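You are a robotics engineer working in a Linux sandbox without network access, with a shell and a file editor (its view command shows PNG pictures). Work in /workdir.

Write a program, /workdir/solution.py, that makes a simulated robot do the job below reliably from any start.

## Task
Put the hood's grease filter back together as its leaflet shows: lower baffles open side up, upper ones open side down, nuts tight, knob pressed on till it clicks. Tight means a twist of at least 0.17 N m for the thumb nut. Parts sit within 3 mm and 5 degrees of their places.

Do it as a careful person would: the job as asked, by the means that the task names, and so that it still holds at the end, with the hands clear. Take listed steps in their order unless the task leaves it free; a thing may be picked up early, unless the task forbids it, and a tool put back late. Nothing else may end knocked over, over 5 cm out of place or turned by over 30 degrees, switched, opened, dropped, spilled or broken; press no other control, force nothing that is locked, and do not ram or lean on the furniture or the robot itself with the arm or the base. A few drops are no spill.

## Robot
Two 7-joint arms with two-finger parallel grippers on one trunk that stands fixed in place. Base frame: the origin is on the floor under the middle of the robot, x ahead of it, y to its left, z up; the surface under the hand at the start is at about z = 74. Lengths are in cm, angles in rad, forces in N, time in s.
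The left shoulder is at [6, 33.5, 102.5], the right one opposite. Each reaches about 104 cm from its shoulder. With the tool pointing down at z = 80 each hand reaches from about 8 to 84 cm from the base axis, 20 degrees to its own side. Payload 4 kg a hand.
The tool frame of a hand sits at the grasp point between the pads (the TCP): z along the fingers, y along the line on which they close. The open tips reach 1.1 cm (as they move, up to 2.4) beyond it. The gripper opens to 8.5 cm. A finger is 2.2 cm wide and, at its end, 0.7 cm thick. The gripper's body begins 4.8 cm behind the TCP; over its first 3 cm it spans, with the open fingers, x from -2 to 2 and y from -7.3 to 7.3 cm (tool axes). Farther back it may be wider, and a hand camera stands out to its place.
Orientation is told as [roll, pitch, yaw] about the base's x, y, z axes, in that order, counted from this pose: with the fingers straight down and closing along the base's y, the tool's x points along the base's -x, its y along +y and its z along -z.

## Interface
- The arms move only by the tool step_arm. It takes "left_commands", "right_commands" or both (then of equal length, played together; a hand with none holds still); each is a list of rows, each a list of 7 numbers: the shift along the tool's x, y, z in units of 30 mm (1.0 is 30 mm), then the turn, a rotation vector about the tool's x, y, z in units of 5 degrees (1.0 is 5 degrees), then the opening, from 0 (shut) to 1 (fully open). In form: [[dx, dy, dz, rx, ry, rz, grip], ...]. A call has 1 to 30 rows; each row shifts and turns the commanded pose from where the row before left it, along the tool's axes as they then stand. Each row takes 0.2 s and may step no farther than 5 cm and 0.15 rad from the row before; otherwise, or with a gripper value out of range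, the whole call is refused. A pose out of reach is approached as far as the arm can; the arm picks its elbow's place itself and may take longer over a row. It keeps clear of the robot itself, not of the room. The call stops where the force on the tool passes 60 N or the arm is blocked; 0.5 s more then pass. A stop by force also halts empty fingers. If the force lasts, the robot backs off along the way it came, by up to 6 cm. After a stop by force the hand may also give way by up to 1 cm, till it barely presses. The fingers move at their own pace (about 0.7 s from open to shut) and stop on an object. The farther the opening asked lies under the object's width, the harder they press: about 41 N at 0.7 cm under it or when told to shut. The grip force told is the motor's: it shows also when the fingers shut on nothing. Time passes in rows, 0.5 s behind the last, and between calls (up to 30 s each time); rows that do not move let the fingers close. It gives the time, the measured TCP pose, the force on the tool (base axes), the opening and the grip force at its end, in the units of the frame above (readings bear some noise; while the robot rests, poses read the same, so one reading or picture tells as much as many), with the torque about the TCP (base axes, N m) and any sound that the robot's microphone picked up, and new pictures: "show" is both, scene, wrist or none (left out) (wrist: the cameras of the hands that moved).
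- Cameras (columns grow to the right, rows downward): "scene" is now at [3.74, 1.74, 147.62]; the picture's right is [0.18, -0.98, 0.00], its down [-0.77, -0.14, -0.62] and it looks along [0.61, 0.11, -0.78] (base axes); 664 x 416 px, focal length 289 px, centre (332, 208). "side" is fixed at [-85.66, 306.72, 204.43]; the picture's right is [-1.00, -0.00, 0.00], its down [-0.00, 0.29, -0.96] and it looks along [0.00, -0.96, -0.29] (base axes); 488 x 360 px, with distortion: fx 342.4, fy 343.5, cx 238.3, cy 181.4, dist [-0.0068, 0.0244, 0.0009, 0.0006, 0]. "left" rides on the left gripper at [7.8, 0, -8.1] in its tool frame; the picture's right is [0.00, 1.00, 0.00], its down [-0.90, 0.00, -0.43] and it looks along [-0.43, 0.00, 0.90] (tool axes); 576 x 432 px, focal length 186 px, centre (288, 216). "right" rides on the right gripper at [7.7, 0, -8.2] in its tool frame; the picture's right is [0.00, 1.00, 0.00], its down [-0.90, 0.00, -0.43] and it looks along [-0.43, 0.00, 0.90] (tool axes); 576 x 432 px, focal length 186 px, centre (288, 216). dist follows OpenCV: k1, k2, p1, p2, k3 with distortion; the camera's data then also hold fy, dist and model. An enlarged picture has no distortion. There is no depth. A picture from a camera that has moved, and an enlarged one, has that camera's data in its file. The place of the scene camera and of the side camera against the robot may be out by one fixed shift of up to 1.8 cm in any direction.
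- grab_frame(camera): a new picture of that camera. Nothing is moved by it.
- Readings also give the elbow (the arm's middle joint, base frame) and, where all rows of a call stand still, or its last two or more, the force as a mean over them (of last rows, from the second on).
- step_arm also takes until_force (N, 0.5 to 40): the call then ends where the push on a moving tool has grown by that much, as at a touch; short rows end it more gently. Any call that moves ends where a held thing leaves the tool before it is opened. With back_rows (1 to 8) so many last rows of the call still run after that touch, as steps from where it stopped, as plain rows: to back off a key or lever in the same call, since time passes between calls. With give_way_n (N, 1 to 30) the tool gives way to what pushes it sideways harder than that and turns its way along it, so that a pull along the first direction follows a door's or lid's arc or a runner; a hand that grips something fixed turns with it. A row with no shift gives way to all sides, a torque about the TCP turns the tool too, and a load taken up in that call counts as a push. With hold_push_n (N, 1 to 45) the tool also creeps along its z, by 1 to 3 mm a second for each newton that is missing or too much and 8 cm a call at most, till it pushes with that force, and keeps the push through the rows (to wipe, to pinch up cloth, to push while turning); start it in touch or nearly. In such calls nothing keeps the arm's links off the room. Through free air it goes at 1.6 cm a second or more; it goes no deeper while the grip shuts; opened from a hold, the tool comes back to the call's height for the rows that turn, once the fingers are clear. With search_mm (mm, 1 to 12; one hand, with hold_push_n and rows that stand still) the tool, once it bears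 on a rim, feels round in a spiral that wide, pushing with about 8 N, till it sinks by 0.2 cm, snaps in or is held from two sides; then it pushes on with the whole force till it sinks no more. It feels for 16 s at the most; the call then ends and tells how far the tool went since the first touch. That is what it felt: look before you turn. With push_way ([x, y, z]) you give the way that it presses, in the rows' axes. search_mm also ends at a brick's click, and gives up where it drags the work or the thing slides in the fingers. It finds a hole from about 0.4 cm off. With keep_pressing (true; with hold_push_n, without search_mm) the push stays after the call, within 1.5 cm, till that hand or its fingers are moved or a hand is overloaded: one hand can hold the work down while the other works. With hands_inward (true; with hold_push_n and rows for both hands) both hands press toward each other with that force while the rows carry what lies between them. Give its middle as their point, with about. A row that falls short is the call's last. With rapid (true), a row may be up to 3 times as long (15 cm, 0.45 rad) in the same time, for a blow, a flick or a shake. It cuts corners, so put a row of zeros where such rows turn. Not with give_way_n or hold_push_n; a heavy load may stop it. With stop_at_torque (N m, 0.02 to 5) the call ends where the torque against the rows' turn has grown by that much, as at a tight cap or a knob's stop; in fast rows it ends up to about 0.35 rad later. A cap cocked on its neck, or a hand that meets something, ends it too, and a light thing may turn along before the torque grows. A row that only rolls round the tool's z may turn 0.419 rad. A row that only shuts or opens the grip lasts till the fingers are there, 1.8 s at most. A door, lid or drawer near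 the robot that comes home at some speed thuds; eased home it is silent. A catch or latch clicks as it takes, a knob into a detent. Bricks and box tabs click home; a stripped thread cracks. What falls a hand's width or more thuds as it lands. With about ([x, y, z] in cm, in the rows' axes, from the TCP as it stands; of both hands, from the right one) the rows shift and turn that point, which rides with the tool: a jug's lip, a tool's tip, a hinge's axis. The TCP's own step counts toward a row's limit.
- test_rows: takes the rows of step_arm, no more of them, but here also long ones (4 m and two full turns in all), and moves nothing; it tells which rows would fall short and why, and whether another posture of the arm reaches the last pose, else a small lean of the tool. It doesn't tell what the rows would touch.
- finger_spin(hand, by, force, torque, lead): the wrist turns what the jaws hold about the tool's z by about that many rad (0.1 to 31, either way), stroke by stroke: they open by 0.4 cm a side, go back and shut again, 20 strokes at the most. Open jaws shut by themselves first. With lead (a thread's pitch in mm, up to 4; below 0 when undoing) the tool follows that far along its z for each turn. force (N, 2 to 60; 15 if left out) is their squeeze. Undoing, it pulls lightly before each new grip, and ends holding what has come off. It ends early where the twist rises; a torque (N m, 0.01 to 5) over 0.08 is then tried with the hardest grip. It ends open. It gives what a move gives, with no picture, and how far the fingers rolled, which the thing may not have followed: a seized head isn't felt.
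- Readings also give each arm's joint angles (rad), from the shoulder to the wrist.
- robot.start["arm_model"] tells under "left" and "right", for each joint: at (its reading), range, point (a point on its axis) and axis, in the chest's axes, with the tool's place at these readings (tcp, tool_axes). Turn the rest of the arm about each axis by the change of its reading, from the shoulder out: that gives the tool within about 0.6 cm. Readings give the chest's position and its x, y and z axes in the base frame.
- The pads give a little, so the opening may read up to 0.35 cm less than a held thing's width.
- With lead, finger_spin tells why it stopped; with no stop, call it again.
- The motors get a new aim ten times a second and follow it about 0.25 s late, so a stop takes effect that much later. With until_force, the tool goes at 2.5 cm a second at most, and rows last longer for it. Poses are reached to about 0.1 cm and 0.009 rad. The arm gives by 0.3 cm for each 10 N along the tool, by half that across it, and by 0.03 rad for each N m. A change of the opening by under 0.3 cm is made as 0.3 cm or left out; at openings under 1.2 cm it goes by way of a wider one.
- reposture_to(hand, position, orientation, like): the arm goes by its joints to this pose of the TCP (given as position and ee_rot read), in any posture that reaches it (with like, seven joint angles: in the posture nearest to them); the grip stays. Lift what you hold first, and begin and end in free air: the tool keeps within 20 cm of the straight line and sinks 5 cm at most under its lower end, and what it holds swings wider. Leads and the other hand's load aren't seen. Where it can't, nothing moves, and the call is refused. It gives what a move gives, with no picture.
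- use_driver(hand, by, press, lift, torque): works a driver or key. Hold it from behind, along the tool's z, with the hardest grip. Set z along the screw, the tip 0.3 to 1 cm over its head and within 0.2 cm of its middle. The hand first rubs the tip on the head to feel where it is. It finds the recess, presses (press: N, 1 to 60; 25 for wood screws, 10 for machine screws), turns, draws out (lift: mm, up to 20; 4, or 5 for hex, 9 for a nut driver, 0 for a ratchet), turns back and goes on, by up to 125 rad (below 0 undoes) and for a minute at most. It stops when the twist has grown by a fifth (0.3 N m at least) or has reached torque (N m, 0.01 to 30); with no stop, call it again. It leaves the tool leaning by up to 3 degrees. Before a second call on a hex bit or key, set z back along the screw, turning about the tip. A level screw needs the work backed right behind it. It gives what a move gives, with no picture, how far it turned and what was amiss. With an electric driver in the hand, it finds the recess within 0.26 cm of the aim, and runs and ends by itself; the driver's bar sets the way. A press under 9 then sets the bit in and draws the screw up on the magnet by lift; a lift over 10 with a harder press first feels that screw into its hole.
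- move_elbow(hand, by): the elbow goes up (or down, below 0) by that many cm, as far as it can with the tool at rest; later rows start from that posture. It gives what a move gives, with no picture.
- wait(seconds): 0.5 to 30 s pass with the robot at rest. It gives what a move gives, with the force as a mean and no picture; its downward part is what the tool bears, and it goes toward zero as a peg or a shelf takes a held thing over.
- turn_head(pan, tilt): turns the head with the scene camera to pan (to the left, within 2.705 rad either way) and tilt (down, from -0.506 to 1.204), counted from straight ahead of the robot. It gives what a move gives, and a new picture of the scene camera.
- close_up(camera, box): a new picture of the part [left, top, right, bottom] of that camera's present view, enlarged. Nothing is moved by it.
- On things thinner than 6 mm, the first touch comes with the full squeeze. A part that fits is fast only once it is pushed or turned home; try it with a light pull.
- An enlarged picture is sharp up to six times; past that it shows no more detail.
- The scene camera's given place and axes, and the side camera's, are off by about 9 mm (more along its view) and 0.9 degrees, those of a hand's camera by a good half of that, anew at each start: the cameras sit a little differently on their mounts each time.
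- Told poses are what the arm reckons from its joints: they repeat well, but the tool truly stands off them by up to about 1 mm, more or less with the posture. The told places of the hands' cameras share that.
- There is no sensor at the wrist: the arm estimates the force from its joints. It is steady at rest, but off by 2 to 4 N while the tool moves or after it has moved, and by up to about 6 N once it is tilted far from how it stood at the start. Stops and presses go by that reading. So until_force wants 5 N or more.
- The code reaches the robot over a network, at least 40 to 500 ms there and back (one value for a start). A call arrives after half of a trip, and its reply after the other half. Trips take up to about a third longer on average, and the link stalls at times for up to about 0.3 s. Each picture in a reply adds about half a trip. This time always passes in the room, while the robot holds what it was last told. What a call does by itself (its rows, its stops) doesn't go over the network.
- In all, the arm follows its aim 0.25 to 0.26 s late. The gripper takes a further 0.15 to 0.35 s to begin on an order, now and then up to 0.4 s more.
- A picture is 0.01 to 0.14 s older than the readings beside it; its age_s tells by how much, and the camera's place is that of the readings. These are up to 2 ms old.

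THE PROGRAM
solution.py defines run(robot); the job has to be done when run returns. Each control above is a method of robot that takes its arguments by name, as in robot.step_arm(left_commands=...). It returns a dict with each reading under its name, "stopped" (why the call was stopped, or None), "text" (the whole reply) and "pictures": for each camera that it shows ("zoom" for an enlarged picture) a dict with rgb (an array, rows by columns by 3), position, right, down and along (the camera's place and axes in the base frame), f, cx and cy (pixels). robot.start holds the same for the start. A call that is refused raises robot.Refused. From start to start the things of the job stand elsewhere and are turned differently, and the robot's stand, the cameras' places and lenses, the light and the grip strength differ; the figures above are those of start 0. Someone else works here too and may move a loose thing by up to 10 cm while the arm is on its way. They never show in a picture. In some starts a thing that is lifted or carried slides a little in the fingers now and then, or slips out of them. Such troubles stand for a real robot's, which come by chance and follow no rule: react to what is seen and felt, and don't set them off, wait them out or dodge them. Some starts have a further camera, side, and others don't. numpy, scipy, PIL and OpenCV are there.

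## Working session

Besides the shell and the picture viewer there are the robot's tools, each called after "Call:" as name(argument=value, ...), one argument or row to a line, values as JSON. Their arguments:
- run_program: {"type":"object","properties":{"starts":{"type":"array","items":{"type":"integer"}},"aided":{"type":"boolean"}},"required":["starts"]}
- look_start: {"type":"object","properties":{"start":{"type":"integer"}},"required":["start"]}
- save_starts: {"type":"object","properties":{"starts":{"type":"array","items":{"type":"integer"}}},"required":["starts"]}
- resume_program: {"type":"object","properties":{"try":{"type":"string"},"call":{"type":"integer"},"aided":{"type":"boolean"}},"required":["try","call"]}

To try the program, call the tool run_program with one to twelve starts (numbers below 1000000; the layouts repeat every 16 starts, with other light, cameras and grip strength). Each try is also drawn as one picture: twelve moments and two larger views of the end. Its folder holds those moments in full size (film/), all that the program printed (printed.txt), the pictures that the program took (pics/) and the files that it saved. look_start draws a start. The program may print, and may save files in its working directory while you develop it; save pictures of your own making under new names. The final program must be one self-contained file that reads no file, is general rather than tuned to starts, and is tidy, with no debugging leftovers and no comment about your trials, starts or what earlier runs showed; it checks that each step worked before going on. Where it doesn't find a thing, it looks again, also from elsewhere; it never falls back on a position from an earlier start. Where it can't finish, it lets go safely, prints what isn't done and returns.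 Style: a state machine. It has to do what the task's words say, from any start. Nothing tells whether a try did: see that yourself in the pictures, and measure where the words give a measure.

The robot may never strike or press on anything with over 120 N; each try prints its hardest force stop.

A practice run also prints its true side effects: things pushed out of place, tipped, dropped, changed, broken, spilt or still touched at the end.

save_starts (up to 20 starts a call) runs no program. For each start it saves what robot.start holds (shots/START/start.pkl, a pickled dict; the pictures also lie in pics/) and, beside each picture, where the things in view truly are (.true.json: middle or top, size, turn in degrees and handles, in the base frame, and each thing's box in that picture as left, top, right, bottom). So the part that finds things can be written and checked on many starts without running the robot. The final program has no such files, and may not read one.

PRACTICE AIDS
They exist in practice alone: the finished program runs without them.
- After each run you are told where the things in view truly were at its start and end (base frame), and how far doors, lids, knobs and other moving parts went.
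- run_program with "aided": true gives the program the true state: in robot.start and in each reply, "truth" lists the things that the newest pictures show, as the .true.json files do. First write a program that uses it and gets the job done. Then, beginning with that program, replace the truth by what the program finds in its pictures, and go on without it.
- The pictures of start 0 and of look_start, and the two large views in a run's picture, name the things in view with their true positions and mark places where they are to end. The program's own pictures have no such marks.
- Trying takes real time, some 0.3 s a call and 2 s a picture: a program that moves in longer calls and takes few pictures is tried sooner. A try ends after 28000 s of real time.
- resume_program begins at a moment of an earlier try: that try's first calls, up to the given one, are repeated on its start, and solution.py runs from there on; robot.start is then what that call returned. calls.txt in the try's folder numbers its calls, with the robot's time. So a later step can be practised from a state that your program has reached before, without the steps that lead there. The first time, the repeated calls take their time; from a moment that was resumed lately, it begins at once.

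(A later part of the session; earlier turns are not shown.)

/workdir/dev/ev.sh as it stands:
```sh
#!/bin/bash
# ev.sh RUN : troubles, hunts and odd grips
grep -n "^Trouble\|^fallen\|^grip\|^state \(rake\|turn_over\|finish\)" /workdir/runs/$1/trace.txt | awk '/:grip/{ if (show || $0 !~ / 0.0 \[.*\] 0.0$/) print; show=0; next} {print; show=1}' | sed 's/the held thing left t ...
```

Call:
run_program(
  starts=[17,19,20,24,25,42,28,31],
  aided=true,
)

```text
start 17: the program ran to its end; ended at 1846 s after 725 calls; force stops 0; side effects: none; picture: runs/025_start17/film.png
truly, at the start (base frame, cm): filter frame middle [69.5, 1.1, 77.2], turned -89.0 degrees; baffle middle [68.8, 18.6, 75.8], turned -89.0 degrees; baffle middle [68.8, 24.2, 75.8], turned -89.0 degrees; baffle middle [68.7, 29.8, 75.8], turned -89.0 degrees; baffle middle [68.7, 35.4, 75.8], turned -89.0 degrees; baffle middle [68.6, 41.0, 75.8], turned -89.0 degrees; baffle middle [69.2, -16.4, 75.8], turned 91.0 degrees; baffle middle [69.3, -22.2, 75.8], turned 91.0 degrees; baffle middle [69.4, -28.0, 75.8], turned 91.0 degrees; baffle middle [69.4, -33.8, 75.8], turned 91.0 degrees; clamp bar middle [55.1, 16.0, 75.6], turned -89.0 degrees; clamp bar middle [55.4, -14.0, 75.6], turned -89.0 degrees; thumb nut middle [42.8, 15.4, 74.7], turned -54.0 degrees; thumb nut middle [41.0, 0.4, 74.7], turned -7.0 degrees; thumb nut middle [49.9, -6.1, 75.9], turned -89.0 degrees; thumb nut middle [48.8, -15.4, 75.9], turned 39.0 degrees
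truly, at the end (base frame, cm): filter frame middle [69.7, 1.2, 77.2], turned -89.0 degrees; baffle middle [69.8, -7.2, 76.2], turned -89.0 degrees; baffle middle [69.6, 9.6, 76.2], turned -89.0 degrees; baffle middle [69.8, -3.0, 76.2], turned -89.0 degrees; baffle middle [69.6, 1.2, 76.2], turned -89.0 degrees; baffle middle [69.6, 5.4, 76.2], turned -89.0 degrees; baffle middle [69.6, 7.5, 76.8], turned 91.0 degrees; baffle middle [69.6, 3.3, 76.8], turned 91.0 degrees; baffle middle [69.7, -0.9, 76.8], turned 91.0 degrees; baffle middle [69.7, -5.1, 76.8], turned 91.0 degrees; clamp bar middle [60.8, 1.1, 77.9], turned -89.0 degrees; clamp bar middle [78.4, 1.4, 77.9], turned -89.0 degrees; thumb nut middle [78.3, 12.9, 79.0], turned 55.0 degrees; thumb nut middle [61.0, -10.5, 79.0], turned 82.0 degrees; thumb nut middle [60.7, 12.7, 79.0], turned 62.0 degrees; thumb nut middle [78.6, -10.3, 79.0], turned 147.0 degrees
Done: the filter is together.
real time 2606 troubles 2 cpu 98

start 19: the program ran to its end; ended at 2147 s after 936 calls; force stops 0; side effects: none; picture: runs/025_start19/film.png
truly, at the start (base frame, cm): filter frame middle [70.5, 1.5, 77.2], turned -90.0 degrees; baffle middle [70.0, 19.0, 75.8], turned -90.0 degrees; baffle middle [70.0, 24.6, 75.8], turned -90.0 degrees; baffle middle [70.0, 30.2, 75.8], turned -90.0 degrees; baffle middle [70.0, 35.8, 75.8], turned -90.0 degrees; baffle middle [60.6, 44.7, 75.8], turned 114.0 degrees; baffle middle [70.0, -16.0, 75.8], turned 90.0 degrees; baffle middle [70.0, -21.8, 75.8], turned 90.0 degrees; baffle middle [70.0, -27.6, 75.8], turned 90.0 degrees; baffle middle [70.0, -33.4, 75.8], turned 90.0 degrees; clamp bar middle [56.2, 16.5, 75.6], turned -90.0 degrees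; clamp bar middle [56.2, -13.5, 75.6], turned -90.0 degrees; thumb nut middle [50.8, 8.5, 75.9], turned -90.0 degrees; thumb nut middle [43.6, -4.8, 74.7], turned -29.0 degrees; thumb nut middle [42.8, -0.1, 74.7], turned 74.0 degrees; thumb nut middle [52.4, -15.9, 75.9], turned 78.0 degrees
truly, at the end (base frame, cm): filter frame middle [70.3, 1.4, 77.2], turned -90.0 degrees; baffle middle [70.4, -7.1, 76.2], turned -90.0 degrees; baffle middle [70.2, 9.8, 76.2], turned -90.0 degrees; baffle middle [70.3, -2.9, 76.2], turned -90.0 degrees; baffle middle [70.3, 1.4, 76.2], turned -90.0 degrees; baffle middle [70.3, 5.6, 76.2], turned 90.0 degrees; baffle middle [70.3, 7.6, 76.8], turned 90.0 degrees; baffle middle [70.3, 3.5, 76.8], turned 90.0 degrees; baffle middle [70.4, -4.9, 76.8], turned 90.0 degrees; baffle middle [70.3, -0.7, 76.8], turned 90.0 degrees; clamp bar middle [61.5, 1.4, 77.9], turned 90.0 degrees; clamp bar middle [79.1, 1.5, 77.9], turned -90.0 degrees; thumb nut middle [61.5, 13.0, 79.0], turned 2.0 degrees; thumb nut middle [61.5, -10.2, 79.0], turned 64.0 degrees; thumb nut middle [79.1, 13.0, 79.0], turned -148.0 degrees; thumb nut middle [79.1, -10.2, 79.0], turned 21.0 degrees
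Done: the filter is together.
real time 2941 troubles 6 cpu 140

start 20: the program ran to its end; ended at 2799 s after 1466 calls; force stops 0; side effects: none; picture: runs/025_start20/film.png
truly, at the start (base frame, cm): filter frame middle [70.5, 6.5, 77.2], turned -90.0 degrees; baffle middle [70.0, 24.0, 75.8], turned -90.0 degrees; baffle middle [70.0, 29.6, 75.8], turned -90.0 degrees; baffle middle [72.4, 36.3, 75.8], turned -89.0 degrees; baffle middle [70.0, 40.8, 75.8], turned -90.0 degrees; baffle middle [70.3, 49.3, 75.8], turned 71.0 degrees; baffle middle [70.0, -11.0, 75.8], turned 90.0 degrees; baffle middle [70.0, -16.8, 75.8], turned 90.0 degrees; baffle middle [70.0, -22.6, 75.8], turned 90.0 degrees; baffle middle [70.0, -28.4, 75.8], turned 90.0 degrees; clamp bar middle [56.2, 21.5, 75.6], turned -90.0 degrees; clamp bar middle [56.2, -8.5, 75.6], turned -90.0 degrees; thumb nut middle [45.0, 20.5, 74.7], turned -121.0 degrees; thumb nut middle [50.8, 20.5, 75.9], turned -90.0 degrees; thumb nut middle [44.0, 6.1, 74.7], turned 101.0 degrees; thumb nut middle [48.1, -5.0, 75.9], turned -46.0 degrees
truly, at the end (base frame, cm): filter frame middle [58.9, 6.7, 77.2], turned -90.0 degrees; baffle middle [58.9, -1.8, 76.2], turned -90.0 degrees; baffle middle [59.0, 15.0, 76.2], turned -90.0 degrees; baffle middle [58.8, 2.4, 76.2], turned -90.0 degrees; baffle middle [58.8, 6.6, 76.2], turned -90.0 degrees; baffle middle [58.9, 10.8, 76.2], turned 90.0 degrees; baffle middle [58.9, 13.0, 76.8], turned 89.0 degrees; baffle middle [58.9, 8.8, 76.8], turned 90.0 degrees; baffle middle [58.8, 4.6, 76.8], turned 90.0 degrees; baffle middle [58.8, 0.4, 76.8], turned 90.0 degrees; clamp bar middle [50.1, 6.7, 77.9], turned -90.0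 degrees; clamp bar middle [67.8, 6.7, 77.9], turned -90.0 degrees; thumb nut middle [67.7, -4.9, 79.0], turned -36.0 degrees; thumb nut middle [67.7, 18.3, 79.0], turned 50.0 degrees; thumb nut middle [50.1, -4.9, 79.0], turned -165.0 degrees; pull knob middle [41.3, 11.8, 75.3], turned -150.0 degrees
Not done: thumb nut, knob, pushing the frame back
real time 3429 troubles 31 cpu 220

start 24: the program ran to its end; ended at 1742 s after 719 calls; force stops 0; side effects: none; picture: runs/025_start24/film.png
truly, at the start (base frame, cm): filter frame middle [74.5, -1.0, 77.2], turned -89.0 degrees; baffle middle [73.7, 16.5, 75.8], turned -89.0 degrees; baffle middle [73.6, 22.1, 75.8], turned -89.0 degrees; baffle middle [73.5, 27.7, 75.8], turned -89.0 degrees; baffle middle [73.4, 33.3, 75.8], turned -89.0 degrees; baffle middle [76.5, 43.5, 75.6], turned 84.0 degrees; baffle middle [74.2, -18.5, 75.8], turned 91.0 degrees; baffle middle [74.3, -24.3, 75.8], turned 91.0 degrees; baffle middle [74.4, -30.1, 75.8], turned 91.0 degrees; baffle middle [74.5, -35.9, 75.8], turned 91.0 degrees; clamp bar middle [59.9, 13.7, 75.6], turned -89.0 degrees; clamp bar middle [71.1, -44.0, 75.6], turned -5.0 degrees; thumb nut middle [47.1, 14.9, 74.7], turned 58.0 degrees; thumb nut middle [46.5, -1.6, 74.7], turned 2.0 degrees; thumb nut middle [46.1, 4.3, 74.7], turned -36.0 degrees; thumb nut middle [50.3, -17.3, 75.2], turned 94.0 degrees
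truly, at the end (base frame, cm): filter frame middle [74.3, -1.0, 77.2], turned -89.0 degrees; baffle middle [74.4, -9.3, 76.2], turned -89.0 degrees; baffle middle [74.1, 7.4, 76.2], turned -89.0 degrees; baffle middle [74.3, -5.1, 76.2], turned -89.0 degrees; baffle middle [74.3, -0.9, 76.2], turned -89.0 degrees; baffle middle [74.1, 3.2, 76.2], turned 91.0 degrees; baffle middle [74.1, 5.4, 76.8], turned 91.0 degrees; baffle middle [74.2, 1.1, 76.8], turned 91.0 degrees; baffle middle [74.3, -3.1, 76.8], turned 91.0 degrees; baffle middle [74.4, -7.2, 76.8], turned 91.0 degrees; clamp bar middle [83.0, -0.7, 77.9], turned -89.0 degrees; clamp bar middle [65.5, -1.1, 77.9], turned 91.0 degrees; thumb nut middle [82.8, 10.8, 79.0], turned 170.0 degrees; thumb nut middle [83.3, -12.4, 79.0], turned 111.0 degrees; thumb nut middle [65.7, -12.7, 79.0], turned 54.0 degrees; thumb nut middle [65.2, 10.4, 79.0], turned 113.0 degrees
Done: the filter is together.
real time 2492 troubles 1 cpu 88

start 25: the program ran to its end; ended at 2779 s after 1309 calls; force stops 0; side effects: none; picture: runs/025_start25/film.png
truly, at the start (base frame, cm): filter frame middle [75.5, 6.5, 77.2], turned -90.0 degrees; baffle middle [75.0, 24.0, 75.8], turned -90.0 degrees; baffle middle [75.0, 29.6, 75.8], turned -90.0 degrees; baffle middle [75.0, 35.2, 75.8], turned -90.0 degrees; baffle middle [75.0, 40.8, 75.8], turned -90.0 degrees; baffle middle [68.9, 50.2, 75.8], turned 88.0 degrees; baffle middle [75.0, -11.0, 75.8], turned 90.0 degrees; baffle middle [75.0, -16.8, 75.8], turned 90.0 degrees; baffle middle [75.0, -22.6, 75.8], turned 90.0 degrees; baffle middle [75.0, -28.4, 75.8], turned 90.0 degrees; clamp bar middle [61.2, 21.5, 75.6], turned -90.0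 degrees; clamp bar middle [61.2, -8.5, 75.6], turned -90.0 degrees; thumb nut middle [47.2, 18.8, 74.7], turned -54.0 degrees; thumb nut middle [45.9, 12.8, 74.7], turned -97.0 degrees; thumb nut middle [46.3, 1.0, 74.7], turned 31.0 degrees; thumb nut middle [51.8, -5.6, 75.2], turned -107.0 degrees
truly, at the end (base frame, cm): filter frame middle [75.1, 6.3, 77.2], turned -90.0 degrees; baffle middle [75.2, 14.8, 76.2], turned -90.0 degrees; baffle middle [75.1, 2.1, 76.2], turned -90.0 degrees; baffle middle [75.0, -2.1, 76.2], turned -90.0 degrees; baffle middle [75.0, 6.3, 76.2], turned -90.0 degrees; baffle middle [75.2, 10.5, 76.2], turned 89.0 degrees; baffle middle [75.2, 12.6, 76.8], turned 90.0 degrees; baffle middle [75.1, 8.4, 76.8], turned 90.0 degrees; baffle middle [75.1, 4.2, 76.8], turned 90.0 degrees; baffle middle [75.1, 0.0, 76.8], turned 90.0 degrees; clamp bar middle [66.4, 6.4, 77.9], turned -90.0 degrees; clamp bar middle [84.0, 6.3, 77.9], turned -90.0 degrees; thumb nut middle [66.4, 18.0, 79.0], turned 104.0 degrees; thumb nut middle [84.0, 17.9, 79.0], turned 5.0 degrees; thumb nut middle [83.8, -5.3, 79.0], turned 118.0 degrees; thumb nut middle [66.2, -5.2, 79.0], turned -59.0 degrees
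Done: the filter is together.
real time 3498 troubles 14 cpu 260

start 42: the program ran to its end; ended at 2438 s after 1088 calls; force stops 0; side effects: none; picture: runs/025_start42/film.png
truly, at the start (base frame, cm): filter frame middle [75.2, 0.2, 77.2], turned -89.0 degrees; baffle middle [52.8, 26.3, 75.8], turned -14.0 degrees; baffle middle [74.4, 23.3, 75.8], turned -89.0 degrees; baffle middle [74.3, 28.9, 75.8], turned -89.0 degrees; baffle middle [74.2, 34.5, 75.8], turned -89.0 degrees; baffle middle [74.2, 40.1, 75.8], turned -89.0 degrees; baffle middle [75.0, -17.3, 75.8], turned 91.0 degrees; baffle middle [75.0, -23.1, 75.8], turned 91.0 degrees; baffle middle [75.1, -28.9, 75.8], turned 91.0 degrees; baffle middle [75.2, -34.7, 75.8], turned 91.0 degrees; clamp bar middle [60.7, 15.0, 75.6], turned -89.0 degrees; clamp bar middle [61.1, -15.0, 75.6], turned -89.0 degrees; thumb nut middle [55.4, 6.9, 75.9], turned -89.0 degrees; thumb nut middle [55.3, 13.9, 75.9], turned -89.0 degrees; thumb nut middle [48.4, 9.2, 74.7], turned 87.0 degrees; thumb nut middle [51.2, -12.1, 75.2], turned -89.0 degrees
truly, at the end (base frame, cm): filter frame middle [75.1, -0.1, 77.2], turned -90.0 degrees; baffle middle [75.1, 4.1, 76.2], turned -90.0 degrees; baffle middle [75.0, -8.6, 76.2], turned -90.0 degrees; baffle middle [75.1, 8.3, 76.2], turned -90.0 degrees; baffle middle [75.1, -4.4, 76.2], turned -90.0 degrees; baffle middle [75.1, -0.1, 76.2], turned -90.0 degrees; baffle middle [75.0, 6.1, 76.8], turned 90.0 degrees; baffle middle [75.1, 2.0, 76.8], turned 90.0 degrees; baffle middle [75.1, -2.2, 76.8], turned 90.0 degrees; baffle middle [75.1, -6.5, 76.8], turned 90.0 degrees; clamp bar middle [66.3, -0.1, 77.9], turned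 -90.0 degrees; clamp bar middle [83.9, -0.2, 77.9], turned -90.0 degrees; thumb nut middle [83.9, 11.4, 79.0], turned 15.0 degrees; thumb nut middle [66.3, -11.7, 79.0], turned -30.0 degrees; thumb nut middle [66.3, 11.5, 79.0], turned 174.0 degrees; thumb nut middle [83.9, -11.8, 79.0], turned 139.0 degrees
Done: the filter is together.
real time 3116 troubles 7 cpu 178

start 28: the program ran to its end; ended at 2156 s after 878 calls; force stops 0; side effects: none; picture: runs/025_start28/film.png
truly, at the start (base frame, cm): filter frame middle [70.5, 1.5, 77.2], turned -90.0 degrees; baffle middle [70.0, 19.0, 75.8], turned -90.0 degrees; baffle middle [70.0, 24.6, 75.8], turned -90.0 degrees; baffle middle [70.0, 30.2, 75.8], turned -90.0 degrees; baffle middle [70.0, 35.8, 75.8], turned -90.0 degrees; baffle middle [69.5, 47.0, 75.4], turned 98.0 degrees; baffle middle [70.0, -16.0, 75.8], turned 90.0 degrees; baffle middle [70.0, -21.8, 75.8], turned 90.0 degrees; baffle middle [70.0, -27.6, 75.8], turned 90.0 degrees; baffle middle [70.0, -33.4, 75.8], turned 90.0 degrees; clamp bar middle [56.2, 16.5, 75.6], turned -90.0 degrees; clamp bar middle [56.2, -13.5, 75.6], turned -90.0 degrees; thumb nut middle [41.0, -6.1, 74.7], turned -12.0 degrees; thumb nut middle [42.9, 0.8, 74.7], turned 108.0 degrees; thumb nut middle [44.3, 8.7, 74.7], turned 133.0 degrees; thumb nut middle [48.7, -10.0, 75.9], turned 124.0 degrees
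truly, at the end (base frame, cm): filter frame middle [70.4, 1.5, 77.2], turned -90.0 degrees; baffle middle [70.5, -6.9, 76.2], turned -90.0 degrees; baffle middle [70.4, 10.0, 76.2], turned -90.0 degrees; baffle middle [70.5, -2.7, 76.2], turned -90.0 degrees; baffle middle [70.4, 1.6, 76.2], turned -90.0 degrees; baffle middle [70.4, 5.7, 76.2], turned 90.0 degrees; baffle middle [70.3, 7.8, 76.8], turned 90.0 degrees; baffle middle [70.4, 3.7, 76.8], turned 90.0 degrees; baffle middle [70.4, -0.5, 76.8], turned 90.0 degrees; baffle middle [70.5, -4.7, 76.8], turned 90.0 degrees; clamp bar middle [61.6, 1.5, 77.9], turned -90.0 degrees; clamp bar middle [79.3, 1.6, 77.9], turned -90.0 degrees; thumb nut middle [61.7, -10.1, 79.0], turned 83.0 degrees; thumb nut middle [61.6, 13.1, 79.0], turned 138.0 degrees; thumb nut middle [79.2, 13.2, 79.0], turned -110.0 degrees; thumb nut middle [79.3, -10.0, 79.0], turned -98.0 degrees
Done: the filter is together.
real time 2742 troubles 5 cpu 110

start 31: the program ran to its end; ended at 2520 s after 1131 calls; force stops 0; side effects: none; picture: runs/025_start31/film.png
truly, at the start (base frame, cm): filter frame middle [70.5, 1.5, 77.2], turned -90.0 degrees; baffle middle [70.0, 19.0, 75.8], turned -90.0 degrees; baffle middle [70.0, 24.6, 75.8], turned -90.0 degrees; baffle middle [70.0, 30.2, 75.8], turned -90.0 degrees; baffle middle [70.0, 35.8, 75.8], turned -90.0 degrees; baffle middle [70.0, 41.4, 75.8], turned -90.0 degrees; baffle middle [70.0, -16.0, 75.8], turned 90.0 degrees; baffle middle [70.0, -21.8, 75.8], turned 90.0 degrees; baffle middle [70.0, -27.6, 75.8], turned 90.0 degrees; baffle middle [70.0, -33.4, 75.8], turned 90.0 degrees; clamp bar middle [56.2, 16.5, 75.6], turned -90.0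 degrees; clamp bar middle [56.2, -13.5, 75.6], turned -90.0 degrees; thumb nut middle [41.7, 12.7, 74.7], turned -64.0 degrees; thumb nut middle [45.5, 4.5, 74.7], turned -177.0 degrees; thumb nut middle [50.8, -5.5, 75.9], turned -90.0 degrees; thumb nut middle [46.3, -13.9, 75.3], turned 94.0 degrees
truly, at the end (base frame, cm): filter frame middle [70.2, 1.1, 77.2], turned -91.0 degrees; baffle middle [70.3, 7.3, 76.8], turned -91.0 degrees; baffle middle [70.2, -7.3, 76.2], turned -91.0 degrees; baffle middle [70.3, 9.5, 76.2], turned -91.0 degrees; baffle middle [70.2, 1.0, 76.2], turned -91.0 degrees; baffle middle [70.2, -3.1, 76.2], turned -91.0 degrees; baffle middle [70.3, 5.3, 76.2], turned -91.0 degrees; baffle middle [70.2, 3.2, 76.8], turned 89.0 degrees; baffle middle [70.3, -1.0, 76.8], turned 90.0 degrees; baffle middle [70.2, -5.2, 76.8], turned 89.0 degrees; clamp bar middle [61.5, 1.2, 77.9], turned -91.0 degrees; clamp bar middle [78.9, 0.9, 77.9], turned -91.0 degrees; thumb nut middle [61.5, 12.8, 79.0], turned -101.0 degrees; thumb nut middle [79.1, 12.6, 79.0], turned -77.0 degrees; thumb nut middle [78.9, -10.6, 79.0], turned 20.0 degrees; thumb nut middle [61.3, -10.4, 79.0], turned 49.0 degrees
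Done: the filter is together.
real time 3187 troubles 8 cpu 185
```

```bash
cd /workdir; ls; ls runs | tail -12; dev/ev.sh 025_start20 | head -120
```

```text
dev
old
pics
runs
shots
solution.py
src
start0
summ.py
021_start7
022_start2
023_start2
024_start6
025_start17
025_start19
025_start20
025_start24
025_start25
025_start28
025_start31
025_start42
271:T: INJECTED: SLIP
315:fallen#0 v52 LOWER from [58.8 14.8 75.8] -> LOWER g=144 mid [58.9 14.8 76.2] tilt 1 | truth ([58.9, 14.8, 76.2], 0)
325:grip lower baffle left 0 3.0 0.0 [58.6 2.2 75.6] 0.0
659:T: INJECTED: SLIP
684:T: the thumb nut is not to be seen
708:T: the thumb nut is not to be seen
735:fallen#1 v159 NUT from [43.5 6.3 75.6] -> NUT g=18 mid [43.8 6.4 75. ] tilt 34 | truth ([44.0, 6.1, 74.7], 0)
745:grip thumb nut right 0.0 2.47 0.0 [67.4 -5.2 78.3] 0.0
759:T: INJECTED: SLIP
786:fallen#2 v171 NUT from [52.1 12.1 78.4] -> NUT g=87 mid [52.2 12.1 78.1] tilt 1 | truth ([52.3, 12.1, 78.1], 0)
789:grip thumb nut left 0.0 2.47 0.01 [43.2 0. 74. ] 0.0
809:T: the thumb nut is not to be seen
840:fallen#3 v184 NUT from [43.4 6.6 75.1] -> NUT g=79 mid [44. 6.1 74.7] tilt 1 | truth ([44.0, 6.1, 74.7], 0)
850:grip thumb nut right 0.0 2.47 0.0 [67.4 -5.3 78.2] 0.0
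956:T: INJECTED: SLIP
983:fallen#4 v210 NUT from [42.9 6.6 74.4] -> NUT g=31 mid [43. 7.1 74.2] tilt 2 | truth ([43.0, 7.1, 74.7], 180)
993:grip upturned thumb nut left 0.0 1.41 0.0 [50. 10. 91.] 0.0
1002:state turn_over
1035:grip thumb nut right 0.0 2.47 0.0 [50. -4.9 78.4] 0.0
1075:T: the thumb nut is not to be seen
1100:T: the thumb nut is not to be seen
1127:T: the thumb nut is not to be seen
1153:T: the thumb nut is not to be seen
1180:T: the thumb nut is not to be seen
1206:T: the thumb nut is not to be seen
1238:T: the thumb nut is not to be seen
1265:T: the thumb nut is not to be seen
1293:T: the thumb nut is not to be seen
1324:T: the thumb nut is not to be seen
1351:T: the thumb nut is not to be seen
1378:T: the thumb nut is not to be seen
1410:T: the thumb nut is not to be seen
1437:T: the thumb nut is not to be seen
1464:T: the thumb nut is not to be seen
1495:T: the thumb nut is not to be seen
1521:T: the thumb nut is not to be seen
1547:T: the thumb nut is not to be seen
1578:T: the thumb nut is not to be seen
1604:T: the thumb nut is not to be seen
1630:T: the thumb nut is not to be seen
1659:T: the thumb nut is not to be seen
1684:T: the thumb nut is not to be seen
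1709:T: the thumb nut is not to be seen
1716:state finish
```

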